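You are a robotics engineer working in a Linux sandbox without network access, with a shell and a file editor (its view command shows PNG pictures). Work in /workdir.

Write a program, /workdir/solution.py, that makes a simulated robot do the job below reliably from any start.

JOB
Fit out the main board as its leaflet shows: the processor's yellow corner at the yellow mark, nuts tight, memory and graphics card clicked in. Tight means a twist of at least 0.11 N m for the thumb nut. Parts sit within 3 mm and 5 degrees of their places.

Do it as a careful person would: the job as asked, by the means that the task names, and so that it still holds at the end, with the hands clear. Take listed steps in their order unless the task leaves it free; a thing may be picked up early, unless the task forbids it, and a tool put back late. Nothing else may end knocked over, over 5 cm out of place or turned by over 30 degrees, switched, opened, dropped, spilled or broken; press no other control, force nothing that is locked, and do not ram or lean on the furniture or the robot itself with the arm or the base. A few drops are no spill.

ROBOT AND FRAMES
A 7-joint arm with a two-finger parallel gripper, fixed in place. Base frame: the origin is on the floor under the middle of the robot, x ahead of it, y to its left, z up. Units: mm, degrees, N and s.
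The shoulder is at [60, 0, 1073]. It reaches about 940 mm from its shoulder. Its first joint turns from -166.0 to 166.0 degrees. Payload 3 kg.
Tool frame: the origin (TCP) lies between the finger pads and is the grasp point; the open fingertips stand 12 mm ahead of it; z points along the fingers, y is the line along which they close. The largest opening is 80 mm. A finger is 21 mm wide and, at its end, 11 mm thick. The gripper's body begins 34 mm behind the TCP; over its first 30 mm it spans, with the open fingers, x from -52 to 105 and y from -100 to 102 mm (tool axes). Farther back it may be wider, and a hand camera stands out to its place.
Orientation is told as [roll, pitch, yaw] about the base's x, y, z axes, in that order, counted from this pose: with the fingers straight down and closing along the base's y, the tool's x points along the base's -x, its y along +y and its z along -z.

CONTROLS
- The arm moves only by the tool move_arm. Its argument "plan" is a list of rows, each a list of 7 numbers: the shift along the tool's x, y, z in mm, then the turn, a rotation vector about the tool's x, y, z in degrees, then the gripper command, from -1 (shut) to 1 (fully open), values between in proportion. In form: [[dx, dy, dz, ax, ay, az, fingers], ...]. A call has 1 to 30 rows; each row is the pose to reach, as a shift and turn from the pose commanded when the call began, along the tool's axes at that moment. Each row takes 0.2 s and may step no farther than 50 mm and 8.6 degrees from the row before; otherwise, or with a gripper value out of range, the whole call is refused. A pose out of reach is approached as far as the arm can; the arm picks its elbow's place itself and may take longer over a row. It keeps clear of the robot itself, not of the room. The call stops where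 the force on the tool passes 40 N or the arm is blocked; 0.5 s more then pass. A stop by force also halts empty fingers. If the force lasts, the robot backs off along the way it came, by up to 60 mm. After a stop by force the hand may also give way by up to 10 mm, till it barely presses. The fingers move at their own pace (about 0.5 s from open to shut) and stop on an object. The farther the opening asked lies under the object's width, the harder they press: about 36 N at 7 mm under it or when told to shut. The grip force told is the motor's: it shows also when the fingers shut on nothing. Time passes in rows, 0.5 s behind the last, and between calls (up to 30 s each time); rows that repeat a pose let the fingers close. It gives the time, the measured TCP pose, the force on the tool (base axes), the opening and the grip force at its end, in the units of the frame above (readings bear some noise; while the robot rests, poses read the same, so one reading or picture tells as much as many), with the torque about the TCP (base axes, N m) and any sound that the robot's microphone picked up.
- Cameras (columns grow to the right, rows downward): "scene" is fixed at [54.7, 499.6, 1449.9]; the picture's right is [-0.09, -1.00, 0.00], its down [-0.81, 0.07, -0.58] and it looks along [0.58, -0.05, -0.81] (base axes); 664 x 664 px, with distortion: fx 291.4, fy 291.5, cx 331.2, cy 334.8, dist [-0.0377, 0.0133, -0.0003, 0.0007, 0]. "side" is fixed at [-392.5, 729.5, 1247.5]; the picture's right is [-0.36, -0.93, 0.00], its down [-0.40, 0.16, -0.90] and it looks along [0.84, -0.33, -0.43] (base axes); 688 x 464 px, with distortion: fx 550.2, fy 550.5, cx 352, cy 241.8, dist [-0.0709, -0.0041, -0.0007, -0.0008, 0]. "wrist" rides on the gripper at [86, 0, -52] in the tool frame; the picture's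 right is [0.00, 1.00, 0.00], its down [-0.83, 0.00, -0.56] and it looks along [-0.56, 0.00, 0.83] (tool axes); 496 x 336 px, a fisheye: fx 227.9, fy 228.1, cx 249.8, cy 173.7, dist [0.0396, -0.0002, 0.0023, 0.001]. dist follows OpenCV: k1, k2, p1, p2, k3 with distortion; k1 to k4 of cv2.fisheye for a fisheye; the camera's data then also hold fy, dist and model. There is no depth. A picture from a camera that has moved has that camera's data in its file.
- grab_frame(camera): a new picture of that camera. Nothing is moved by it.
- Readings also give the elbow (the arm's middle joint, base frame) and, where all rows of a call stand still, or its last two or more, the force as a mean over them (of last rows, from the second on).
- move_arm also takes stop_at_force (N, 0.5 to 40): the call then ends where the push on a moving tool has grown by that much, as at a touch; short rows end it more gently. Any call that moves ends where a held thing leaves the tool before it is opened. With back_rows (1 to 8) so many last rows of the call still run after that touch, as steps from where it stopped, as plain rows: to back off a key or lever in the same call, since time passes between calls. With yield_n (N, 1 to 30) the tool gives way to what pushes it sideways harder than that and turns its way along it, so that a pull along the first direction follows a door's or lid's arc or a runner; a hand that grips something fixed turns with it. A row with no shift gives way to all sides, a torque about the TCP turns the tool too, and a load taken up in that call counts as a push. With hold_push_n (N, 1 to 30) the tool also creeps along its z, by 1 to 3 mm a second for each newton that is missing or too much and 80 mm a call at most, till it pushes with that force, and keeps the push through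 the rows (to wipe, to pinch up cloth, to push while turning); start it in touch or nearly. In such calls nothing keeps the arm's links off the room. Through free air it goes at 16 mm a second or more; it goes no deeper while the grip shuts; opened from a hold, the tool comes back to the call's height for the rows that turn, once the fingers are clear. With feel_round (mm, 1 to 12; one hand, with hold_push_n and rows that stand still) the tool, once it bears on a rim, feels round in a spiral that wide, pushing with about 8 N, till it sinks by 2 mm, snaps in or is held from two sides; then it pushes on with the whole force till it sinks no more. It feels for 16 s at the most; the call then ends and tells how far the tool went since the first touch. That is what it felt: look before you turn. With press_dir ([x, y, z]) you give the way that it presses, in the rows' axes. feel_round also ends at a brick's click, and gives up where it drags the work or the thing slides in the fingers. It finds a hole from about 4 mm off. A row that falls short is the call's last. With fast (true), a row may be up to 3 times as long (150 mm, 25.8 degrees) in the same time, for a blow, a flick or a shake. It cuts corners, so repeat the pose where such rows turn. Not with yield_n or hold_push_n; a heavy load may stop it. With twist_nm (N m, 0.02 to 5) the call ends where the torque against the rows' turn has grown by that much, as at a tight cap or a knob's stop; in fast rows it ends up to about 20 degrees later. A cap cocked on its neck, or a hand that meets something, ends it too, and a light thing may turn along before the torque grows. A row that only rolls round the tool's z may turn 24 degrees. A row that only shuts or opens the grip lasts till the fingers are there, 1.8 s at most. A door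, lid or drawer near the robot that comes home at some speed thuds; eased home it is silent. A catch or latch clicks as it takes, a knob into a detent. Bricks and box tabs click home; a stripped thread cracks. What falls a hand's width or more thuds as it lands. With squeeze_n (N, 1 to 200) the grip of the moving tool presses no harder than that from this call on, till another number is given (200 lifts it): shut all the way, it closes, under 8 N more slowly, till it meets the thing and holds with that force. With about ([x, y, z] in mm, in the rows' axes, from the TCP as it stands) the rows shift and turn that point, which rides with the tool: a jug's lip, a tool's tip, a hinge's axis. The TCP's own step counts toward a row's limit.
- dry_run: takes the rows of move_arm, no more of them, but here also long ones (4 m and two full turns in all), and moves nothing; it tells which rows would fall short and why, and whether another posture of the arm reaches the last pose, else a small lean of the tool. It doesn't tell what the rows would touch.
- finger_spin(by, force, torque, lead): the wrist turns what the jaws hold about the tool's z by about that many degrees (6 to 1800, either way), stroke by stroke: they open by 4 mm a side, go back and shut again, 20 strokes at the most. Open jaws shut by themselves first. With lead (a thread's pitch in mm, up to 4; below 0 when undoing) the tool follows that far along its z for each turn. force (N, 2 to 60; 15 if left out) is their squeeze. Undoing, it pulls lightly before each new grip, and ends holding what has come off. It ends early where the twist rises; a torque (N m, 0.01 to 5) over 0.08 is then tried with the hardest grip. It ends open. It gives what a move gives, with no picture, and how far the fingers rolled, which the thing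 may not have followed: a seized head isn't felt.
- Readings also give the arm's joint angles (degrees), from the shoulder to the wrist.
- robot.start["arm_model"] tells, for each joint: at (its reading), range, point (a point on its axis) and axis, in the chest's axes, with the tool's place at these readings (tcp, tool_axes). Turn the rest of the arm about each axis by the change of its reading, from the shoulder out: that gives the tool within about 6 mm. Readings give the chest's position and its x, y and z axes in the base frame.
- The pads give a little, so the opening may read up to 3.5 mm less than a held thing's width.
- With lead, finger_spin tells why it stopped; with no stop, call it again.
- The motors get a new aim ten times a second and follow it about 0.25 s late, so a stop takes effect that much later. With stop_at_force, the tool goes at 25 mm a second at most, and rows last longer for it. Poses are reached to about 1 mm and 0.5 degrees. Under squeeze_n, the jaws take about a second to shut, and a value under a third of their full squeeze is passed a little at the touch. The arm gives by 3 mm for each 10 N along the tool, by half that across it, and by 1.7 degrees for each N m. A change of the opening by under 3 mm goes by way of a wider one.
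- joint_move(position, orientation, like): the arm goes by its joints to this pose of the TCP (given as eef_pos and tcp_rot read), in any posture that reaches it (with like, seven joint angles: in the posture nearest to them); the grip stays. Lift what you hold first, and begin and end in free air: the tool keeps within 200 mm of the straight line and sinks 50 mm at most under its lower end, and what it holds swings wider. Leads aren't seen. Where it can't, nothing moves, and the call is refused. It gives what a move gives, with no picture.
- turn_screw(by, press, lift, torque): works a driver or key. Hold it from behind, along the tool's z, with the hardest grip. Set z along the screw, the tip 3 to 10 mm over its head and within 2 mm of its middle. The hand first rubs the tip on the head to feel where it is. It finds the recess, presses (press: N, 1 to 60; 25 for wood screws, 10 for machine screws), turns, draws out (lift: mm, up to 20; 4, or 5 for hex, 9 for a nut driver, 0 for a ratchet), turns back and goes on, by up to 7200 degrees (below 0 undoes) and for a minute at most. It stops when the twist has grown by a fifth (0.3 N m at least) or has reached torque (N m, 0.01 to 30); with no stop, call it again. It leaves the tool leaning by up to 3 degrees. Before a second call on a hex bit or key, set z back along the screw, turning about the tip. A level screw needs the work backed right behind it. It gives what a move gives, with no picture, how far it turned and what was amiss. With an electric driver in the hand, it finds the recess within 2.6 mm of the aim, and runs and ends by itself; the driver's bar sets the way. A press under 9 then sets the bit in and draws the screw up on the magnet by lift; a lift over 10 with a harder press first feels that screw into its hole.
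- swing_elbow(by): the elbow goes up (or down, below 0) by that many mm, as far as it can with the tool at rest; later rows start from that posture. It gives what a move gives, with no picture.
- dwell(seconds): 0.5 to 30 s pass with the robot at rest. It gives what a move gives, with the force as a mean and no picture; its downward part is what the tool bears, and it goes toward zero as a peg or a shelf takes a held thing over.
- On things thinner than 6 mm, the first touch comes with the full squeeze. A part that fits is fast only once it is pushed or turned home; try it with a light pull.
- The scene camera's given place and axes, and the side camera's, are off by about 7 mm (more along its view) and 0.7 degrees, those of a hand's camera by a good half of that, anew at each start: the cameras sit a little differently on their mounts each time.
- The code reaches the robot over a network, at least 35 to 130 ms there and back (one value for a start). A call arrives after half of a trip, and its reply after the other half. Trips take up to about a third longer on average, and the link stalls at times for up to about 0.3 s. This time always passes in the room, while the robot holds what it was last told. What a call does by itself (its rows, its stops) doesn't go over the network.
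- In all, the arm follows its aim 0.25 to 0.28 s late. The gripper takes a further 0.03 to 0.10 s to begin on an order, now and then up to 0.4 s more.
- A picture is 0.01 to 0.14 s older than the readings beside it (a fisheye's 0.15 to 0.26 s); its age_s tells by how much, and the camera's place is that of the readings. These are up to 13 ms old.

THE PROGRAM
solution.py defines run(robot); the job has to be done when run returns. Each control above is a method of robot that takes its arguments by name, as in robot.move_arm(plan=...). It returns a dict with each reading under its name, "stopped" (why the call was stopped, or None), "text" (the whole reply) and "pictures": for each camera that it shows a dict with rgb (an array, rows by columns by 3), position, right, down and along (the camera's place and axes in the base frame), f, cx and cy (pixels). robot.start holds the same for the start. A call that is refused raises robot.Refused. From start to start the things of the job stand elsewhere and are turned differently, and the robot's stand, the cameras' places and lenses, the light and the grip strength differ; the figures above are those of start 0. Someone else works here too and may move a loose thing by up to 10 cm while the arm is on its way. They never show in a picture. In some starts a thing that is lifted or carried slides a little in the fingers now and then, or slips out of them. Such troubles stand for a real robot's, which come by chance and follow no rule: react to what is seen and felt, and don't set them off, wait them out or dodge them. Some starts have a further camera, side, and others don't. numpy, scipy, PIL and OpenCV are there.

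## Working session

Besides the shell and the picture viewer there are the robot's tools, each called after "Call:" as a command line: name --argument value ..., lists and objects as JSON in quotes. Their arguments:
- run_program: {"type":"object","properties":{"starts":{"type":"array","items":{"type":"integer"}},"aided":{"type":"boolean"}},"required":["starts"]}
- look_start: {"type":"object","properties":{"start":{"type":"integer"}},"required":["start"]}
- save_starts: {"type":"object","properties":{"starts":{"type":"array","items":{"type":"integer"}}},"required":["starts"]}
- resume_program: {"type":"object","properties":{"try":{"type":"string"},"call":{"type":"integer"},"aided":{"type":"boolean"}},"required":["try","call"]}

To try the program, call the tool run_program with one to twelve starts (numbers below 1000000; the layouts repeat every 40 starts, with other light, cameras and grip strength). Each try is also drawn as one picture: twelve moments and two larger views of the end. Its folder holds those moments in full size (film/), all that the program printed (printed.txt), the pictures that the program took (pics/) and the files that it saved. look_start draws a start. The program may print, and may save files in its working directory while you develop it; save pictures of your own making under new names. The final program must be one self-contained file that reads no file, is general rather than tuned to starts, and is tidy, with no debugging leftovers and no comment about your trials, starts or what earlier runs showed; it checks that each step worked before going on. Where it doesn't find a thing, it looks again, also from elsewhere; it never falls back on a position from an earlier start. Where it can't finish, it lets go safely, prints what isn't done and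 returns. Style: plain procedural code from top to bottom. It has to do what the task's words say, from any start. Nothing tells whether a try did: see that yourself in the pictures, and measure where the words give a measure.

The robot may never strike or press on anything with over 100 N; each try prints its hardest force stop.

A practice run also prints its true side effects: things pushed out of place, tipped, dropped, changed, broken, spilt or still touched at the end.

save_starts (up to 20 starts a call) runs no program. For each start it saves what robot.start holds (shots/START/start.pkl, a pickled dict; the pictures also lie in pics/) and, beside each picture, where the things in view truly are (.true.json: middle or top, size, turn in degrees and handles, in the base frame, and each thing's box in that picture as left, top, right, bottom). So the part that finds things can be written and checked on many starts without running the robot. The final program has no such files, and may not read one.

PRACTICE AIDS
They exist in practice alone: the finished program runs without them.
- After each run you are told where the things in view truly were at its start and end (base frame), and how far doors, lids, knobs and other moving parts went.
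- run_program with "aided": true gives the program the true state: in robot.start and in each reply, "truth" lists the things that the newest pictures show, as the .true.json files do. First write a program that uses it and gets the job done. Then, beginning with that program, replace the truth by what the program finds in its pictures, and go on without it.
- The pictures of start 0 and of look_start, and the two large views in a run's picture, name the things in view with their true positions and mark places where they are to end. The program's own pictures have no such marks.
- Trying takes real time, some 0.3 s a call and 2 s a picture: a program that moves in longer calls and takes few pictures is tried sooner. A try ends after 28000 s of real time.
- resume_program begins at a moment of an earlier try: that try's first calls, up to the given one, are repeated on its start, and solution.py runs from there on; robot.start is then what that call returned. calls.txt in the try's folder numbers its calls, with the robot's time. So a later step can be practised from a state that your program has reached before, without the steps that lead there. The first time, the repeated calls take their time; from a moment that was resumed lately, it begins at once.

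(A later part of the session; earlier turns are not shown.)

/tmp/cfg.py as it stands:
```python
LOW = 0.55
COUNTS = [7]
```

```bash
cd /workdir; cat > dev/dl.sh <<'E'
#!/bin/bash
# dl.sh run_start : compact log of a drop test
grep -v '^  #\|^held\|^board\|^aim\|^holder\|^survey\|^   [a-z ]* (\|adrift\|^ t ' /workdir/runs/$1/log.txt | sed -e 's/ M \[[^]]*\]//' -e 's/stopped in row \([0-9]*\): the force on the tool changed by as much a*/TOUCH \1/' -e 's/np.float64//g' | cut -c1-${2:-150}
E
chmod +x dev/dl.sh; for s in 300 303 304 305 306 307 308 309 310 311 312 313; do echo $s $(grep -c DROPPED runs/035_start$s/log.txt) $(grep -c REGAINED runs/035_start$s/log.txt) $(grep -c '^slide' runs/035_start$s/log.txt) $(grep TROUBLE runs/035_start$s/log.txt | sort | uniq -c | sed 's/TROUBLE the//'); done; dev/dl.sh 035_start305 | head -70
```

```text
300 7 7 0 5 fingers missed the processor
303 4 3 1 10 fingers missed the processor
304 7 7 0 1 fingers missed the processor
305 3 2 0 10 fingers missed the processor
306 1 0 0 1 arm was stopped on its way 7 fingers missed the processor 3 processor is no longer where it was seen
307 7 7 0 3 fingers missed the processor 1 processor is no longer where it was seen
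308 6 5 0 1 arm was stopped on its way 11 fingers missed the processor 1 hand met something on its way to the processor
309 6 5 0 24 fingers missed the processor
310 4 3 0 10 fingers missed the processor
311 6 5 0 1 arm was stopped on its way 10 fingers missed the processor
312 7 7 0 1 arm was stopped on its way 1 processor has left the hand
313 2 1 0 7 arm was stopped on its way 1 fingers missed the processor 1 hand met something on its way to the processor 1 processor has left the hand
calibrated (508.03 414.22 767.52 | yaw -36.70 tilt 0.00) [ 89.01   0.83 -55.91]
===== processor
see processor (249.88 448.52 761.96 | yaw -44.97 tilt 0.23) [0.84] 
grasp processor 4 (0.00 0.00 8.50 | 180.00 -0.00 0.00) w 40 52 tool (249.88 448.49 770.46 | yaw 135.03 tilt 0.23)
see processor (249.85 448.60 761.35 | yaw -45.35 tilt 0.58) [0.79] 
shut t 70.1 F [-0.02, -0.01, 0.12] w 38.8 32.1 |  
DROPPED processor row 11 of 11 (493.60 396.10 804.00 | yaw 143.70 tilt 179.60)
see processor (471.20 402.01 774.98 | yaw -34.79 tilt 6.69) [0.57, 0.83] fallen
grasp processor 54 (0.00 0.00 10.00 | 127.28 -127.28 -0.00) w 40 52 tool (471.87 402.97 784.91 | yaw 55.21 tilt 6.69)
see processor (471.12 402.08 775.00 | yaw -34.77 tilt 6.66) [0.8, 0.78] fallen
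shut t 136.5 F [-0.07, -0.11, -0.22] w 38.8 32.5 |  
REGAINED processor
DROPPED processor row 4 of 4 (494.10 394.70 807.10 | yaw 53.30 tilt 179.72)
see processor (493.39 395.54 772.99 | yaw -36.90 tilt 0.23) [0.8, 0.78] 
grasp processor 19 (0.00 0.00 8.50 | 127.28 -127.28 -0.00) w 40 52 tool (493.41 395.52 781.49 | yaw 53.10 tilt 0.23)
see processor (493.36 395.48 772.94 | yaw -36.65 tilt 0.49) [0.8, 0.78] 
shut t 194.4 F [0.11, -0.04, 0.2] w 39.9 32.7 |  
REGAINED processor
DROPPED processor row 3 of 3 (492.60 393.80 805.70 | yaw 53.50 tilt 179.68)
see processor (490.78 392.71 774.23 | yaw -33.90 tilt 5.25) [0.65, 0.77] fallen
grasp processor 79 (0.00 9.00 8.50 | 127.28 -127.28 -0.00) w 40 52 tool (495.42 399.46 783.51 | yaw 56.16 tilt 5.25)
see processor (490.75 392.73 774.42 | yaw -33.96 tilt 5.27) [0.78, 0.76] fallen
shut t 264.7 F [3.06, -1.08, -0.23] w 46.8 32.0 |  
TROUBLE the fingers missed the processor
see processor (490.13 392.46 774.59 | yaw -34.09 tilt 5.18) [0.67, 0.77] fallen
grasp processor 27 (0.00 0.00 8.50 | 127.28 -127.28 -0.00) w 40 52 tool (489.77 391.78 783.06 | yaw 55.96 tilt 5.18)
see processor (490.06 392.52 774.64 | yaw -33.90 tilt 4.79) [0.8, 0.72] fallen
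shut t 315.4 F [1.35, -0.69, -0.28] w 46.8 32.4 |  
TROUBLE the fingers missed the processor
see processor (489.90 392.89 774.64 | yaw -33.73 tilt 5.17) [0.65, 0.75] fallen
grasp processor 27 (0.00 0.00 8.50 | 127.28 -127.28 -0.00) w 40 52 tool (489.57 392.20 783.10 | yaw 56.33 tilt 5.17)
see processor (489.84 392.95 774.60 | yaw -33.87 tilt 4.74) [0.78, 0.76] fallen
shut t 366.5 F [1.57, -0.72, -0.03] w 46.8 32.1 |  
TROUBLE the fingers missed the processor
see processor (489.18 393.47 774.32 | yaw -34.45 tilt 5.16) [0.65, 0.75] fallen
grasp processor 34 (0.00 0.00 8.50 | 127.28 -127.28 -0.00) w 40 52 tool (488.83 392.79 782.79 | yaw 55.61 tilt 5.16)
see processor (489.16 393.44 774.45 | yaw -34.32 tilt 4.99) [0.81, 0.79] fallen
shut t 415.4 F [1.02, -2.09, 0.29] w 46.9 32.0 |  
TROUBLE the fingers missed the processor
see processor (488.57 393.56 774.57 | yaw -34.54 tilt 5.18) [0.65, 0.75] fallen
grasp processor 28 (0.00 0.00 8.50 | 127.28 -127.28 -0.00) w 40 52 tool (488.23 392.87 783.04 | yaw 55.53 tilt 5.18)
see processor (488.45 393.48 774.53 | yaw -34.07 tilt 5.24) [0.77, 0.75] fallen
shut t 468.9 F [1.61, -1.31, 0.27] w 47.0 32.1 |  
TROUBLE the fingers missed the processor
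see processor (488.23 393.64 774.55 | yaw -34.50 tilt 5.35) [0.65, 0.75] fallen
grasp processor 27 (0.00 0.00 8.50 | 127.28 -127.28 -0.00) w 40 52 tool (487.88 392.92 783.02 | yaw 55.57 tilt 5.35)
see processor (488.14 393.69 774.65 | yaw -34.27 tilt 4.95) [0.77, 0.76] fallen
shut t 530.9 F [1.68, -1.17, 0.2] w 46.9 32.0 |  
TROUBLE the fingers missed the processor
see processor (487.80 394.02 774.38 | yaw -34.77 tilt 5.20) [0.67, 0.78] fallen
grasp processor 26 (0.00 0.00 8.50 | 127.28 -127.28 -0.00) w 40 52 tool (487.41 393.35 782.85 | yaw 55.27 tilt 5.20)
see processor (487.85 393.96 774.36 | yaw -34.79 tilt 5.00) [0.8, 0.78] fallen
shut t 584.7 F [0.36, 0.0, -0.06] w 47.0 32.0 |  
TROUBLE the fingers missed the processor
see processor (487.52 393.82 774.38 | yaw -34.62 tilt 5.27) [0.64, 0.75] fallen
grasp processor 25 (0.00 0.00 8.50 | 127.28 -127.28 -0.00) w 40 52 tool (487.13 393.14 782.85 | yaw 55.41 tilt 5.27)
see processor (487.55 393.99 774.51 | yaw -34.54 tilt 4.73) [0.77, 0.75] fallen
shut t 636.2 F [1.43, -0.67, 0.0] w 47.0 32.0 |  
TROUBLE the fingers missed the processor
see processor (486.88 394.27 774.57 | yaw -34.29 tilt 4.99) [0.65, 0.76] fallen
grasp processor 28 (0.00 0.00 8.50 | 127.28 -127.28 -0.00) w 40 52 tool (486.55 393.60 783.03 | yaw 55.77 tilt 4.99)
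see processor (486.86 394.21 774.57 | yaw -34.32 tilt 4.80) [0.78, 0.76] fallen
shut t 686.7 F [1.84, -0.86, 0.03] w 46.7 32.0 |  
TROUBLE the fingers missed the processor
see processor (486.56 394.66 774.65 | yaw -34.68 tilt 4.57) [0.68, 0.76] fallen
grasp processor 28 (0.00 0.00 8.50 | 127.28 -127.28 -0.00) w 40 52 tool (486.26 394.05 783.12 | yaw 55.37 tilt 4.57)
see processor (486.35 394.60 774.65 | yaw -34.66 tilt 5.59) [0.73, 0.72] fallen
shut t 738.9 F [0.65, -0.48, 0.0] w 46.8 31.9 |  
TROUBLE the fingers missed the processor
Stopped: the fingers missed the processor.
```

```bash
cd /workdir && ls && wc -l src/*
```

```text
__pycache__
build.sh
dev
pics
runs
shots
solution.py
src
start0
tab.py
   60 src/10_geometry.py
  313 src/20_vision.py
  183 src/30_models.py
   87 src/35_room.py
  199 src/40_motion.py
  251 src/50_find.py
  419 src/60_handle.py
   67 src/62_slide.py
   90 src/65_drag.py
   81 src/67_card.py
  262 src/70_fit.py
 2012 total
```

```bash
cd /workdir && cat src/60_handle.py
```

```text
# ---------------------------------------------------------------- picking up

def grip(x, y, z, yaw, pitch=0.0):
    """The tool in a part's frame: its fingertips' middle at a place, its fingers pointing down the part's z."""
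    return shift(x, y, z) @ spin(z=yaw) @ spin(y=pitch) @ DOWNWARD @ shift(z=-12)


def lean_of(tool):
    return tilt_of(tool @ DOWNWARD)


def strain(pose):
    """A cost for tool poses at or beyond the arm's limits."""
    beyond = overreach(pose), abs(wrist_roll(pose) + 45) - 150, -28 - wrist_bend(pose)
    return np.maximum(beyond, 0) @ (10, 3, 3)


def awkwardness(tool):
    """A cost for coming down to a tool pose, whatever stands in the way."""
    return strain(tool) + strain(withdrawn(tool, 45)) + abs(wrist_roll(tool) + 20) / 30 + lean_of(tool) / 2


def tightness(room):
    return 4 * np.maximum(7 - room, 0) + 100 * np.maximum(0.5 - room, 0)


def crowding(tool, opening, things):
    """A cost for coming down to a tool pose close by things, or where the hand has met something before."""
    room = room_along([withdrawn(tool, distance) for distance in (0, 12, 30)], hand_points(opening), things)
    met = [30 + 30 * (opening > wide - 2) for other, wide in state["met"]
           if gap(other, tool)[0] < 10 and abs(other[:3, 1] @ tool[:3, 1]) > 0.9 and other[2, 3] > tool[2, 3] - 2]
    return tightness(room) + sum(met)


def cheapest(options, extra):
    """The least total cost of options (cost, choice) with a further cost that is slow to tell, and its choice."""
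    best = np.inf, None
    for cost, choice in sorted(options, key=lambda option: option[0]):
        if cost < best[0]:
            best = min(best, (cost + extra(choice), choice), key=lambda option: option[0])
    return best


def processor_grips():
    """By the middles of two sides at best; if it is held otherwise, it is set down and taken anew."""
    forms = [(0, 0, 0), (50, -9, 0), (50, 9, 0),  # cost, the pads beside the middle, pitch
             *[(70, side, pitch) for side in (-7, 0, 7) for pitch in (-22, 22)]]
    return [(cost + shallow, spin(z=yaw) @ grip(side, 0, z + abs(pitch) / 6, 0, pitch), 40)
            for cost, side, pitch in forms for shallow, z in ((0, -3.5), (25, -2), (45, -1))
            for yaw in (0, 90, 180, 270)]


def nut_grips():
    """By the head, from above at best; a nut held otherwise is set down and taken anew, once or twice."""
    forms = [(0, 0, 0, 12), (12, 0, 0, 7), (30, 0, 0, 1),  # cost, pitch, the head beside the pads' middle, its depth
             *[(cost, k * pitch, 0, depth) for pitch in (7, 11, 15, 20, 27) for k in (-1, 1)
               for cost, depth in ((45, 8), (60, 1))],
             (45, -42, 5, 2), (90, -135, 5, 0), (90, 160, 0, 1),
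             *[(cost + abs(side), 90, side, depth) for side in (0, -7, 7)
               for cost, depth in ((110, 4), (114, 2), (150, 0.5))],
             *[(120, k * pitch, 0, 2) for pitch in (60, 75, 105, 120) for k in (-1, 1)]]
    heads = [(cost, shift(z=7) @ spin(y=pitch) @ DOWNWARD @ shift(side, 0, depth - 12), 15)
             for cost, pitch, side, depth in forms]
    necks = [(140, shift(z=-12) @ spin(y=90) @ DOWNWARD @ shift(z=-10), 10)]
    ends = [(cost + abs(side), spin(x=90) @ grip(side, 0, z, 0), 26)
            for side in (0, -6, 6) for cost, z in ((170, -3), (185, 1.5))]
    grips = [(cost, holding, width) for cost, holding, width in heads + necks + ends]
    grips += [(cost, holding @ spin(z=180), width) for cost, holding, width in necks + ends]
    return [(cost, spin(z=yaw) @ holding, width) for cost, holding, width in grips for yaw in range(0, 360, 15)]


def slanted_grips(thickness, top, slant, depth):
    """Grips and widths for a leaning plate, thin along x: one pad so deep past its top, the other's tip on its face."""
    width = (thickness + depth * np.sin(np.radians(slant))) / np.cos(np.radians(slant))
    return [(shift(side * thickness / 2, 0, top) @ spin(y=-side * slant) @ grip(-side * width / 2, 0, -depth, yaw),
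             width) for side in (-1, 1) for yaw in (90, 270)]


def stick_grips():
    """From above, either way up; at a slant if it leans; by its edges if it lies flat."""
    grips = [(cost + z, grip(0, 0, z, yaw), 7) for cost, yaw in ((0, 90), (20, 270)) for z in (0.5, 6)]
    for slant in range(10, 66, 3):
        depth = min(31 * np.cos(np.radians(slant)) - 7 * np.sin(np.radians(slant)), 18)
        grips += [(50 + slant / 3 + 6 * max(slant - 58, 0), *way) for way in slanted_grips(7, 20.5, slant, depth)]
    grips += [(cost + 60, spin(y=180) @ holding, width) for cost, holding, width in grips]
    return grips + [(150 + abs(x) / 2 - 2 * depth, stick_face(side) @ grip(x, 0, -depth, yaw, pitch), 41)
                    for side in (-1, 1) for x in (0, -20, 20) for yaw in (0, 180)
                    for depth, pitch in ((2.6, 0), (9, 0), (0.5, -12), (0.5, 12))]


def card_grips():
    """From above; at a slant if it leans far."""
    grips = [(0, grip(-8, 0, 18, 0), 37), (20, grip(8, 0, 18, 180), 37)]
    return grips + [(80 + slant - 2 * depth + abs(x) / 10, shift(x) @ spin(z=90) @ holding, width)
                    for x in range(-60, 61, 6) for slant in (8, 16, 24, 32) for depth in (10, 15)
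                    for holding, width in slanted_grips(37, 50, slant, depth)]


# The ways to hold each part: a cost, the tool in the part's frame, and the width between the fingers.
GRIPS = {
    "processor": processor_grips(),
    "water block": [(cost + abs(pitch) / 3, grip(0, 0, z + abs(pitch) / 4, yaw, pitch), 50)
                    for cost, z in ((0, -7), (10, -3)) for pitch in (0, -8, 8, -16, 16) for yaw in (0, 90, 180, 270)],
    "thumb nut": nut_grips(),
    "memory stick": stick_grips(),
    "graphics card": card_grips(),
}


def ready(kind, holding):
    """Tells whether a part can be fitted in this grip."""
    centred = kind != "processor" or np.linalg.norm(holding[:2, 3]) < 4
    return kind == "water block" or (lean_of(holding) < 5 and centred)


def seats(kind, place, holding):
    """The part's possible frames on the board, each with a cost for this grip."""
    yaws = {"water block": (0, 180), "thumb nut": range(0, 360, 15)}.get(kind, (0,))
    return [(awkwardness(state["board"] @ place @ spin(z=yaw) @ holding), place @ spin(z=yaw)) for yaw in yaws]


def bystanders(place):
    """Beside the holder, things that the job does not use may stand close to a part."""
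    x, y, _ = carry(inverse(state["holder"]), place)
    beside = abs(x) > 122.5 and ground_under(place) == TABLE_Z
    return [(state["holder"], [block_of(x + np.sign(x) * 122, y, 100, 200, -9, 49)])] if beside else []


def grasps(kind, pose):
    """The grips that the arm can take on a part at this pose: each a cost, with the grip, its width and the opening."""
    for cost, holding, width in GRIPS[kind]:
        tool = pose @ holding
        if lean_of(tool) < 53 and abs(tool[2, 1]) < {"thumb nut": 0.14, "graphics card": 0.75}.get(kind, 0.5):
            cost += awkwardness(tool)
            yield from [(cost + risk, (holding, width, width + play)) for risk, play in ((0, 12), (20, 6), (70, 3))]


def plan_grasp(part, place, way=(0, 0, 0)):
    """The best grasp for a loose part, as it lies or after a slide, and its cost."""
    kind, pose, things = part["kind"], shift(*way) @ part["pose"], obstacles(but=part)
    unknown = bystanders(pose[:3, 3])

    def extra(choice):
        holding, _, opening = choice
        cost = crowding(pose @ holding, opening, things)
        cost += np.clip(-8 * room_along([pose @ holding], hand_points(opening), unknown), 0, 50)
        if kind != "thumb nut" and ready(kind, holding):
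            cost += min(seat_cost for seat_cost, _ in seats(kind, place, holding))
        elif kind in PLATES and tilt_of(pose) < 4:
            cost += 200
        return cost

    return cheapest(grasps(kind, pose), extra)


def has_fallen(part):
    return part["slack"] == FALLEN_SLACK or on_board(part["pose"][:3, 3])


def see_again(part, views):
    """Brings a loose part's pose up to date from close pictures. Tells by how much it changed."""
    kind, before = part["kind"], part["pose"]
    spot, mix, least, size = PARTS[kind]["spot"]
    shown = plainest(kind, views, before[:3, 3])
    found = [loose_fit(kind, before, shown, part["slack"])]
    found[0]["share"] += 0.02
    if found[0]["share"] < 0.67 or kind == "thumb nut" or has_fallen(part):
        near = patches(shown[-1], carry(before, spot), 30, mix, least, size, 1)
        found += [sighting(kind, views, patch) for patch in near or [carry(before, spot)]]
    seen = clearest(found)
    debug("see", kind, P(seen["pose"]), [round(f["share"], 2) for f in found], "fallen" * (seen["slack"] == FALLEN_SLACK))
    if seen["share"] < (0.47 if has_fallen(seen) or kind == "memory stick" else 0.52):
        forget(part)
        if seen["share"] < 0.4:
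            state["empty"].append((kind, carry(before, spot)))
        raise Trouble(f"the {kind} is no longer where it was seen")
    part.update(seen)
    return gap(before, part["pose"])


def see_held(view):
    """Brings the held part's pose in the hand up to date from a picture; it may have slid since it was gripped."""
    held, tool = state["held"], view["tool"]
    outline = PARTS[held["kind"]]["outline"]
    pose, share = fit(outline, tool @ held["gripped"], [view], (0.4, 0.7, 0.4, 0.5, 0.3, 0.7), (4, 3, 2, 2), axes=tool)
    if share < 0.85 * held["share"]:
        slid = [raised(tool @ held["gripped"], z) for z in np.arange(-25, 6, 2.5)]
        other = best_fit(outline, slid, [view], (0.6, 0.7, 2, 0.7, 2, 0.7), reaches=(5, 4, 3, 2, 2), axes=tool)
        debug("slid?", round(share, 2), round(other[1], 2))
        if other[1] > share + 0.12:
            pose, share = other
            held["gripped"] = inverse(tool) @ pose
    debug("held", D(inverse(tool) @ pose @ inverse(held["pose"])), round(share, 2))
    if share < 0.4 or not holds():
        raise Trouble(f"the {held['kind']} is not seen in the hand")
    held.update(pose=inverse(tool) @ pose, share=max(share, 0.75))


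def hold(part, width):
    """Notes that the fingers have shut on a part."""
    gripped = inverse(state["tool"]) @ part["pose"]
    state["held"] = {"kind": part["kind"], "pose": gripped, "gripped": gripped, "width": width, "share": 0.85,
                     "from": part["pose"], "loosely": False, "troubles": 0}
    brief("shut")
    if not holds():
        raise Trouble(f"the fingers missed the {part['kind']}")


def holds():
    """Tells whether the fingers stand as wide as the held part is."""
    return abs(state["width"] + 1 - state["held"]["width"]) < 3


def reach_round(tool, name):
    """Lowers the open fingers gently round a thing."""
    settle(withdrawn(tool, 40), 1.2)
    if not move(withdrawn(tool, 1), step=4, stop_at_force=6) and state["tool"][2, 3] > tool[2, 3] + 1.5:
        state["met"].append((tool, state["opening"]))
        raise Trouble(f"the hand met something on its way to the {name}")
    settle(tool, 0.6)


def scoop(kind, holding):
    """Squeezes a leaning part lightly while the hand rises, till it stands straight between the pads."""
    thickness, tips, squeeze = {"memory stick": (7, 12, 4), "graphics card": (37, 34, 18)}[kind]
    set_fingers(0, squeeze)
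    for _ in range(20):
        brief("scoop")
        if state["width"] < thickness + 1.5:
            break
        move(raised(state["aim"], 3), step=1, rest=2)
    set_fingers(0)
    flip = spin(y=180 * (lean_of(holding) > 90))
    holding = flip @ holding
    x, y, _ = holding[:3, 0] * (holding[:3, 0] @ holding[:3, 3])
    hold({"kind": kind, "pose": state["tool"] @ inverse(flip @ grip(x, y, tips, yaw_of(holding)))}, thickness)
    state["held"]["loosely"] = True


def look_closely(part):
    """Looks at a loose part from nearby, at a fallen one from two sides. Returns the views."""
    middle = part["pose"][:3, 3]
    along = {"memory stick": 1, "graphics card": 0}.get(part["kind"])
    yaw = bearing(middle) if along is None else np.degrees(np.arctan2(*part["pose"][1::-1, along]))
    turn = -55 if wrap(yaw - bearing(middle)) > 0 else 55
    views = [look(middle, 150, yaw + turn, 50)]
    known, holder = part["share"] > CLEAR, state["holder"]
    if not has_fallen(part) and see_again(part, views)[0] > 12 and known:
        find_holder()
        if gap(holder, state["holder"])[0] > 5:
            raise Trouble("the parts holder has been moved")
        middle, part["slack"] = part["pose"][:3, 3], FALLEN_SLACK
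    if has_fallen(part):
        views.append(look(middle, 150, yaw - turn, 50))
        see_again(part, views)
    return views


def reach_for(part, views, plan):
    """Puts the open fingers round a loose part, by a plan that is made anew if the part is seen to lie otherwise."""
    for _ in range(3):
        cost, choice = plan()
        if cost > 400:
            raise Trouble(f"the {part['kind']} cannot be reached where it lies")
        holding, width, opening = choice
        debug("grasp", part["kind"], round(cost), D(holding), "w %.0f %.0f" % (width, opening), "tool", P(part["pose"] @ holding @ DOWNWARD))
        set_fingers(opening)
        travel(withdrawn(part["pose"] @ holding, 45))
        views.append(snap())
        if np.less(see_again(part, views), (4, 8)).all():
            break
    reach_round(part["pose"] @ holding, part["kind"])
    forget(part)
    return holding, width


def pick_up(kind, place):
    """Takes a loose part of this kind and lifts it clear. One that offers no grip is only slid free, or tipped up."""
    part = min(loose_parts(kind), key=lambda part: plan_grasp(part, place)[0] + 300 * (part["share"] < SURE))
    views = look_closely(part)
    cost = plan_grasp(part, place)[0]
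    if kind == "graphics card" and cost > 400:
        return raise_card(part, views)
    if kind != "graphics card" and cost > 170 and len(state["slides"]) < 12:
        effort, way = plan_slide(part, place)
        debug("direct", round(cost), "slide", effort)
        if effort < cost:
            return slide_free(part, way)
    holding, width = reach_for(part, views, lambda: plan_grasp(part, place))
    if kind in PLATES and 20 < abs(lean_of(holding) - 90) < 85:
        scoop(kind, holding)
    else:
        set_fingers(0)
        hold(part, width)
    go(raised(state["aim"], 25), step=6, rest=2)


# ---------------------------------------------------------------- setting down and taking anew

def let_go(opening=None):
    """Opens the fingers a little and draws them up."""
    state["held"] = None
    set_fingers(opening or state["width"] + 8)
    go(raised(state["aim"], 45), step=15, rest=2)


def touch_down(tool, margin):
    """Lowers the held part till it touches, which is expected within a margin of this tool pose."""
    travel(raised(tool, margin + 20))
    if move(raised(tool, margin), step=4, stop_at_force=5):
        settle(raised(tool, margin), 1.0)
        move(raised(tool, -margin), step=1.2, stop_at_force=3)
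    brief("touch down " + D(inverse(tool) @ state["tool"]))
    if not holds():
        raise Trouble(f"the {state['held']['kind']} has left the hand")


def set_down(pose, rest):
    """Leaves the held part at a pose, from which it is expected to come to a rest."""
    kind = state["held"]["kind"]
    touch_down(pose @ inverse(state["held"]["pose"]), 8)
    let_go()
    expect(kind, rest)


def cheapest_stand(poses, extra=lambda pose: 0):
    """Of poses on the holder for the held part, the one that suits the hand and keeps clear of the loose parts."""
    held, things = state["held"], obstacles()
    points = box_points(PARTS[held["kind"]]["boxes"], 8)

    def further(pose):
        room = clearance(carry(pose, points), loose_things(state["loose"]))
        return crowding(pose @ inverse(held["pose"]), held["width"] + 8, things) + 10 * max(18 - room, 0) + extra(pose)

    return cheapest([(awkwardness(pose @ inverse(held["pose"])), pose) for pose in poses], further)[1]


def nut_rise(pose):
    """How high a nut's middle lies over its lowest point."""
    return max(radius * np.hypot(*pose[:2, 2]) - z * pose[2, 2] for z, radius in ((-13, 5), (1, 7.9), (13, 7.9)))


def settled_nut(pose):
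    """The pose in which a nut comes to rest when it is let go."""
    heading = np.degrees(np.arctan2(pose[1, 2], pose[0, 2]))
    rest = frame(pose[:3, 3], (0, 0, heading)) @ spin(y=0 if tilt_of(pose) < 20 else 90 if tilt_of(pose) < 140 else 180)
    return raised(rest, nut_rise(rest) - nut_rise(pose))


def turn_nut(place):
    """Sets a nut that is held aslant down on the holder: upright if the hand can lean that far, else on its side."""
    held = state["held"]["pose"]
    askew = np.degrees(np.arctan2(-held[0, 2], -held[2, 2])) if abs(held[1, 2]) < 0.7 else 90
    upright = abs(askew) < 50
    lean = -np.clip(askew, -39, 39) if upright else np.sign(askew) * np.clip(abs(askew), 90, 110) - askew
    spots = ([(*PEDESTAL, 9), (45, 0, 6)] if upright else []) + [(x, y, 0) for x in (15, 90) for y in (-75, -50)]
    turns = yawed(range(0, 360, 20), spin(y=lean) @ DOWNWARD @ frame(turn=turn_of(held)))
    poses = [raised(shift(*carry(state["holder"], spot)) @ turn, nut_rise(turn)) for spot in spots for turn in turns]
    pose = cheapest_stand(poses, lambda pose: 0 if upright else
                          plan_grasp({"kind": "thumb nut", "pose": settled_nut(pose)}, place)[0])
    debug("turn nut", round(askew), round(lean), P(pose), "tool", P(pose @ inverse(held) @ DOWNWARD))
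    set_down(pose, settled_nut(pose))


def stand_processor():
    """Sets a processor that is held off its middle or aslant down on its stand."""
    pose = cheapest_stand([state["holder"] @ shift(*PEDESTAL, 11.6) @ spin(z=yaw) for yaw in range(0, 360, 90)])
    set_down(pose, pose)


def topple_stick():
    """Sets a memory stick that is held upside down on the holder at a slant, so that it falls flat."""
    upended = shift(z=20.5) @ spin(y=180)
    feet = [state["holder"] @ shift(x, -40) @ spin(z=yaw) @ shift(20.5) for x in (0, 96) for yaw in (0, 180)]
    slanted = [spin(y=-20) @ upended @ spin(z=turn) for turn in (0, 180)]
    pose = cheapest_stand([foot @ part for foot in feet for part in slanted])
    foot = min(feet, key=lambda foot: gap(foot, pose)[0])
    debug("topple", D(inverse(state["holder"]) @ pose))
    set_down(pose, raised(foot @ spin(y=-70) @ inverse(foot) @ pose, 3.5))


def lean_stick():
    """Lays a flat memory stick half over a pair of the holder's clips, so that it tips into the gap beside them."""
    side = -np.sign(state["held"]["pose"][2, 0])
    flat = spin(z=90 + 90 * side) @ spin(y=-90 * side)  # the same face up, and its top toward x
    poses = [state["holder"] @ shift(-72.5, -6) @ spin(z=yaw) @ shift(8.5, 0, 18.5) @ flat for yaw in (0, 180)]
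    aside = [state["holder"] @ shift(95, -30, 3.5) @ spin(z=yaw) @ flat for yaw in (0, 180)]
    pose = cheapest_stand(poses + aside, lambda pose: 100 * (pose[2, 3] < HOLDER_Z + 10))
    debug("lean stick", D(inverse(state["holder"]) @ pose))
    tipped_over = raised(pose, -6) @ spin(y=30 * side)
    set_down(pose, tipped_over if pose[2, 3] > HOLDER_Z + 10 else pose)


def put_aside():
    """Sets the held part down, a nut on a free spot of the holder and another part where it was taken."""
    held, pose = state["held"], state["held"]["from"]
    if held["kind"] == "thumb nut":
        turns = yawed(range(0, 360, 30), DOWNWARD @ frame(turn=turn_of(held["pose"])))
        pose = cheapest_stand([raised(shift(*carry(state["holder"], (x, y, 0))) @ turn, nut_rise(turn))
                               for x in (15, 90) for y in (-75, -50) for turn in turns])
    set_down(pose, pose)


def grip_anew():
    """Stands the held memory stick on the holder, upright between the loosened pads, and grips it anew."""
    yaw = 90 if state["held"]["pose"][0, 1] < 0 else 270
    pose = cheapest_stand([state["holder"] @ shift(x, -40, 20.5) @ spin(z=turn) for x in (0, 95) for turn in (0, 180)])
    tool = pose @ grip(0, 0, 0.5, yaw)
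    touch_down(tool, 16)
    state["held"] = None
    set_fingers(9.5)
    settle(tool, 0.6)
    set_fingers(0)
    pose, _ = fit(memory_outline, pose, [snap()], (5, 0.5, 0.4, 0.5, 0.3, 0.7), (10, 7, 5, 3, 2, 2), axes=state["tool"])
    debug("anew", D(inverse(tool) @ pose), round(_, 2))
    hold({"kind": "memory stick", "pose": pose}, 7)
    go(raised(state["aim"], 25), step=6, rest=2)
```

```bash
cd /workdir && cat src/62_slide.py src/70_fit.py
```

```text
# ---------------------------------------------------------------- sliding a wedged part free

def open_ways(part):
    """The level slides that the things round a part leave open to it, but none toward the table's edge."""
    pose, things = part["pose"], obstacles(but=part) + bystanders(part["pose"][:3, 3])
    points = carry(pose, box_points([(low + 0.7, high - 0.7) for low, high in PARTS[part["kind"]]["boxes"]], 2.5))
    ground = state["board" if on_board(pose[:3, 3]) else "holder"]
    headings = np.array([carry(spin(z=yaw_of(ground) + turn), (1, 0, 0)) for turn in range(0, 360, 15)])
    ways = headings[:, None] * np.array([*range(4, 20), *range(20, 61, 4)])[:, None]
    room = np.array([distances(points + line[:, None], things, 1.0).min(1) for line in ways])
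    ways = ways[np.minimum.accumulate(room, 1) > min(clearance(points, things), 0) - 0.3]
    depths = carry(inverse(state["holder"]) @ state["drawn"], np.vstack([ways, (0, 0, 0)]) + pose[:3, 3])[:, 1]
    return ways[on_board(pose[:3, 3]) | (depths[:-1] > min(depths[-1], -130))]


def plan_slide(part, place):
    """The slide that best frees a part for a grasp, and the cost of both."""
    ways, things, middle = open_ways(part), obstacles(but=part), part["pose"][:3, 3]
    efforts = 70 + 1.5 * np.linalg.norm(ways, axis=1)
    for start, heading in state["slides"]:
        efforts += 70 * (np.linalg.norm(start - middle) < 2.5) * (unit(ways) @ heading > 0.9)
    hopes = np.full(len(ways), np.inf)
    for cost, (holding, _, opening) in grasps(part["kind"], part["pose"]):
        tips = box_points([(high - (21, 12, 0), high) for _, high in finger_boxes(opening)[:2]], 6)
        room = distances(carry(part["pose"] @ holding, tips) + ways[:, None], things, 7.0).min(1)
        hopes = np.minimum(hopes, cost + tightness(room))
    best = np.argsort(efforts + hopes)[:15]
    return cheapest(zip(efforts[best], ways[best]), lambda way: plan_grasp(part, place, way)[0])


def draw_along(tool, way, force, name):
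    """Lowers the shut fingertips onto a thing, and draws it along with a light push."""
    set_fingers(0)
    travel(raised(tool, 20))
    settle(raised(tool, 12), 0.8)
    if move(raised(tool, -6), step=2, stop_at_force=4):
        raise Trouble(f"the {name} is not felt where it was seen")
    brief("on top " + D(inverse(tool) @ state["tool"]))
    push_down(force, 3)
    move(shift(*way) @ state["aim"], step=min(np.linalg.norm(way) / 8, 4), rest=3, hold_push_n=force, press_dir=downward())
    brief("drawn " + D(inverse(shift(*way) @ tool) @ state["tool"]))
    go(raised(state["aim"], 45), step=5, rest=2)


def slide_free(part, way):
    """Slides a part under the fingertips; a lying nut rolls, and so goes half as far as they do."""
    kind, pose, stroke = part["kind"], part["pose"], way
    middle = carry(pose, (0, 0, 7 * (kind == "thumb nut")))
    if kind == "thumb nut" and abs(pose[2, 2]) < 0.7:
        stroke = 2 * way - pose[:3, 2] * (1, 1, 0) * (way @ pose[:3, 2])
        stroke *= min(1, 18 / np.linalg.norm(stroke - way + 1e-6) / 2)
    points = carry(pose, box_points(PARTS[kind]["boxes"], 2.5))
    top = points[np.linalg.norm(points[:, :2] - middle[:2], axis=1) < 8, 2].max()
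    tools = [grip(middle[0] + x, middle[1] + y, top + abs(pitch) / 6, yaw, pitch) for pitch in (0, -20, 20)
             for x, y in ((0, 0), (4, 0), (-4, 0), (0, 4), (0, -4)) for yaw in range(0, 360, 15)]
    things = obstacles(but=part) + bystanders(middle)
    cost, tool = cheapest([(awkwardness(tool) + 3 * np.linalg.norm(carry(tool, (0, 0, 12))[:2] - middle[:2]), tool)
                           for tool in tools],
                          lambda tool: max(crowding(shift(*(k * stroke)) @ tool, 0, things) for k in (0, 0.5, 1)))
    debug("slide", kind, way, stroke, round(cost), P(tool @ DOWNWARD))
    state["slides"].append((pose[:3, 3], unit(way)))
    if cost > 400:
        raise Trouble(f"the {kind} cannot be reached where it lies")
    draw_along(tool, stroke, 4, kind)
    part.update(pose=shift(*way) @ pose, slack=FALLEN_SLACK)
# ---------------------------------------------------------------- fitting

# For each part: the height over its seat from which it is aimed, how exactly, and the height under which it is in.
ENTRY = {"processor": (5.5, 0.35, 1.95), "water block": (15, 0.7, 4), "thumb nut": (13.5, 0.5, 6.2),
         "memory stick": (14, 0.6, 7), "graphics card": (14, 0.5, 2.5)}
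PITCH = 0.8  # of the studs' thread
TIGHT = 0.11  # N m


def over(seat, height):
    """The tool's pose with the held part so high over its seat."""
    return raised(state["board"] @ seat, height) @ inverse(state["held"]["pose"])


def offset_from(seat):
    """The held part's frame, told from its seat."""
    return inverse(state["board"] @ seat) @ state["tool"] @ state["held"]["pose"]


def aim_at(seat, height, within):
    """Holds the part exactly over its seat, by pictures that show both."""
    for _ in range(4):
        settle(over(seat, height), within)
        view = snap()
        see_held(view)
        if not see_board(view):
            raise Trouble("the main board is no longer where it was seen")
        debug("aim", D(offset_from(seat)))
        if np.linalg.norm(offset_from(seat)[:2, 3]) < within and offset_from(seat)[2, 3] > height - 2:
            return


def set_in(place):
    """Carries the held part to its place and lowers it in. Returns the seat that it took."""
    kind = state["held"]["kind"]
    aim_height, within, inside = ENTRY[kind]
    for _ in range(3):
        seat = cheapest(seats(kind, place, inverse(state["held"]["pose"])),
                        lambda seat: crowding(over(seat, 4), state["width"] + 9, obstacles()))[1]
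        travel(over(seat, aim_height + 18))
        view = snap()
        see_held(view)
        if see_board(view):
            break
        check_board()
    for attempt in range(4):
        aim_at(seat, aim_height, within)
        move(over(seat, -3), step=1.2, stop_at_force=4)
        brief("down " + D(offset_from(seat)))
        if offset_from(seat)[2, 3] > inside:
            push_down(9 if kind in PLATES else 4, 7)
            brief("lean " + D(offset_from(seat)))
        if offset_from(seat)[2, 3] > inside and attempt and not state["clicked"]:
            push_down(7, 3, feel_round=1.5)
            brief("feel " + D(offset_from(seat)))
        on_socket = kind == "processor" and attempt and offset_from(seat)[2, 3] < 3  # the fingertips may bear on it
        if offset_from(seat)[2, 3] <= inside or on_socket or state["clicked"]:
            return seat
        go(raised(state["aim"], aim_height - offset_from(seat)[2, 3]), step=3)
    raise Trouble(f"the {kind} does not go in")


def press_home():
    """Pushes the held part down till its latch has clicked, and eases off."""
    for force in (15, 22, 28):
        push_down(force, 8)
        brief("press")
        if state["clicked"] and force > 15:
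            break
    push_down(2, 3)
    if not state["clicked"]:
        raise Trouble(f"the {state['held']['kind']} did not click in")


def see_fitted(kind, seat, view, heights=(0,)):
    """A part's frame told from its seat, and the share of its outline that shows there."""
    see_board(view)
    place = state["board"] @ seat
    pose, share = best_fit(PARTS[kind]["outline"], [raised(place, z) for z in heights], [view], (1, 1, 2, 1, 1, 1))
    debug("fitted?", kind, D(inverse(place) @ pose), round(share, 2))
    return inverse(place) @ pose, share


def spin_nut(seat, height, **options):
    """One run of finger_spin on a nut so high over its seat. Tells whether the twist rose to the torque asked."""
    set_fingers(24)
    tips = carry(state["board"] @ seat, (0, 0, 17.3 + max(height, 0)))
    settle(frame(tips, (0, 0, yaw_of(state["tool"]))) @ DOWNWARD, 0.6)
    reply = note(state["robot"].finger_spin(lead=PITCH, **options))
    state.update(aim=state["tool"], opening=state["width"])
    brief("spin %s " % options + D(inverse(state["board"] @ seat) @ state["tool"] @ DOWNWARD))
    return "twist" in (reply["stopped"] or "")


def nut_height(seat):
    """How high the nut under the hand stands over its seat."""
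    offset, share = see_fitted("thumb nut", seat, snap(), (0, 2, 4, 6))
    if share < 0.45 or np.linalg.norm(offset[:2, 3]) > 3:
        raise Trouble("the thumb nut is not on its stud")
    return offset[2, 3]


def tighten(seat, height):
    """Spins the nut down its stud, draws it up with the hardest grip, and tests its twist."""
    state["held"] = None
    for _ in range(6):
        angle = float(np.clip(360 * (height + 0.8) / PITCH, 300, 1200))
        seated = spin_nut(seat, height, by=angle, force=20, torque=0.08)
        height = nut_height(seat)
        if seated and height < 1.2:
            break
    for reserve in (0.02, 0.015, 0.01, 0.005):
        spin_nut(seat, 0, by=400, force=60, torque=2 * TIGHT)
        if spin_nut(seat, 0, by=60, force=60, torque=TIGHT + reserve) and nut_height(seat) < 1.2:
            return
    raise Trouble("the thumb nut does not get tight")


def check_fitted(kind, seat):
    """Looks whether a part sits in its place, if need be from a second side."""
    view = snap()
    for turn in (50, -50, None):
        offset, share = see_fitted(kind, seat, view)
        distance, angle = gap(np.eye(4), offset)
        if share > 0.5 and distance < 2.2 and angle < 1.7:
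            return
        if turn:
            middle = (state["board"] @ seat)[:3, 3]
            view = look(middle, 170, bearing(middle) + turn, 55)
    raise Trouble(f"the {kind} does not sit in its place")


def take(kind, place):
    """Gets a part into the hand; it is set down and taken anew till it is held as it has to be."""
    for _ in range(16):
        held = state["held"]
        if not held:
            fetch_board()
            if kind in PLATES:
                fetch_holder(kind)
            pick_up(kind, place)
        elif kind == "memory stick" and lean_of(held["pose"]) > 135:
            topple_stick()
        elif held["loosely"] and kind == "memory stick":
            grip_anew()
        elif held["loosely"]:
            stow_card()
        elif ready(kind, inverse(held["gripped"])):
            return
        elif kind == "thumb nut":
            turn_nut(place)
        elif kind == "processor":
            stand_processor()
        else:
            lean_stick()
    raise Trouble(f"the {kind} could not be stood upright")


def clear_holder():
    """Stands the graphics card back between its clips if it has fallen across the holder."""
    kind, place = STEPS[-1]
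    cards = [part["pose"] for part in state["loose"] if part["kind"] == kind]
    if any(tilt_of(card) > 10 and on_holder(card[:3, 3]) for card in cards):
        fetch_holder(kind)
        find_holder()
        state["loose"] = [part for part in state["loose"] if part["kind"] != "memory stick"]
        for home in PARTS["memory stick"]["homes"]:  # they may stand hidden under it
            expect("memory stick", state["holder"] @ shift(*home))
        pick_up(kind, place)
    if state["held"]:
        stow_card()
        survey()


def resume(kind):
    """Looks at a part that has been let go at its seat. Tells whether it could be finished there."""
    seat, state["placed"] = state["placed"], None
    middle = (state["board"] @ seat)[:3, 3]
    offset, share = see_fitted(kind, seat, look(middle, 150, bearing(middle) + 30, 50), (0, 3, 6, 9))
    if share > 0.5 and kind == "thumb nut":
        state["placed"] = seat
        set_fingers(24)
        travel(frame(middle + (0, 0, 60), (0, 0, bearing(middle) + 45)) @ DOWNWARD)
        tighten(seat, offset[2, 3])
        return True
    if share > 0.5:
        expect(kind, state["board"] @ seat @ offset)
    return False


def install(kind, place):
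    """Takes a part and fits it."""
    if state["placed"] is None or not resume(kind):
        take(kind, place)
        state["clicked"] = False
        seat = set_in(place)
        if kind in PLATES:
            press_home()
        state["placed"] = seat
        if kind == "thumb nut":
            tighten(seat, offset_from(seat)[2, 3])
    let_go()
    check_fitted(kind, state["placed"])
    state["fitted"].append((kind, state["placed"]))
    state.update(placed=None, slides=[])


# ---------------------------------------------------------------- the job

def recover():
    """After a trouble: frees the hand, rises, and looks where the things are now."""
    where, lost = state["tool"][:3, 3], state["held"] is not None and not holds()
    if lost:
        state.update(held=None, empty=[])
    if not state["held"]:
        set_fingers(max(state["opening"], state["width"] + 5))
    move(raised(state["aim"], max(CLEAR_Z + 20 - where[2], 0)), step=8)
    check_board()
    if state["held"]:
        state["held"]["troubles"] += 1
        if state["held"]["troubles"] > 1:
            put_aside()
    if not state["held"] and state["placed"] is None and len(state["fitted"]) < len(STEPS):
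        set_fingers(80)
        survey([STEPS[len(state["fitted"])][0]], [np.r_[where[:2], BOARD_Z]] if lost else [])


def persist(action, *arguments):
    """Does a step, and tries again after a trouble."""
    for attempt in range(10):
        try:
            if attempt:
                recover()
            return action(*arguments)
        except Trouble as trouble:
            debug("TROUBLE", trouble)
            brief()
            last = trouble
    raise last


def run(robot):
    begin(robot)
    home = state["tool"]
    try:
        calibrate()
        survey()
        for kind, place in STEPS:
            debug("=====", kind)
            if kind not in ("processor", "graphics card"):
                persist(clear_holder)
            persist(install, kind, place)
    except (Trouble, Impasse, robot.Refused) as trouble:
        left = ", ".join(kind for kind, _ in STEPS[len(state["fitted"]):])
        print(f"Stopped: {trouble}. Not fitted: {left}.")
    try:
        if state["held"] and holds():
            put_aside()
        persist(return_holder)
        travel(home)
    except (Trouble, Impasse, robot.Refused) as trouble:
        print(f"Not tidied up: {trouble}.")
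```

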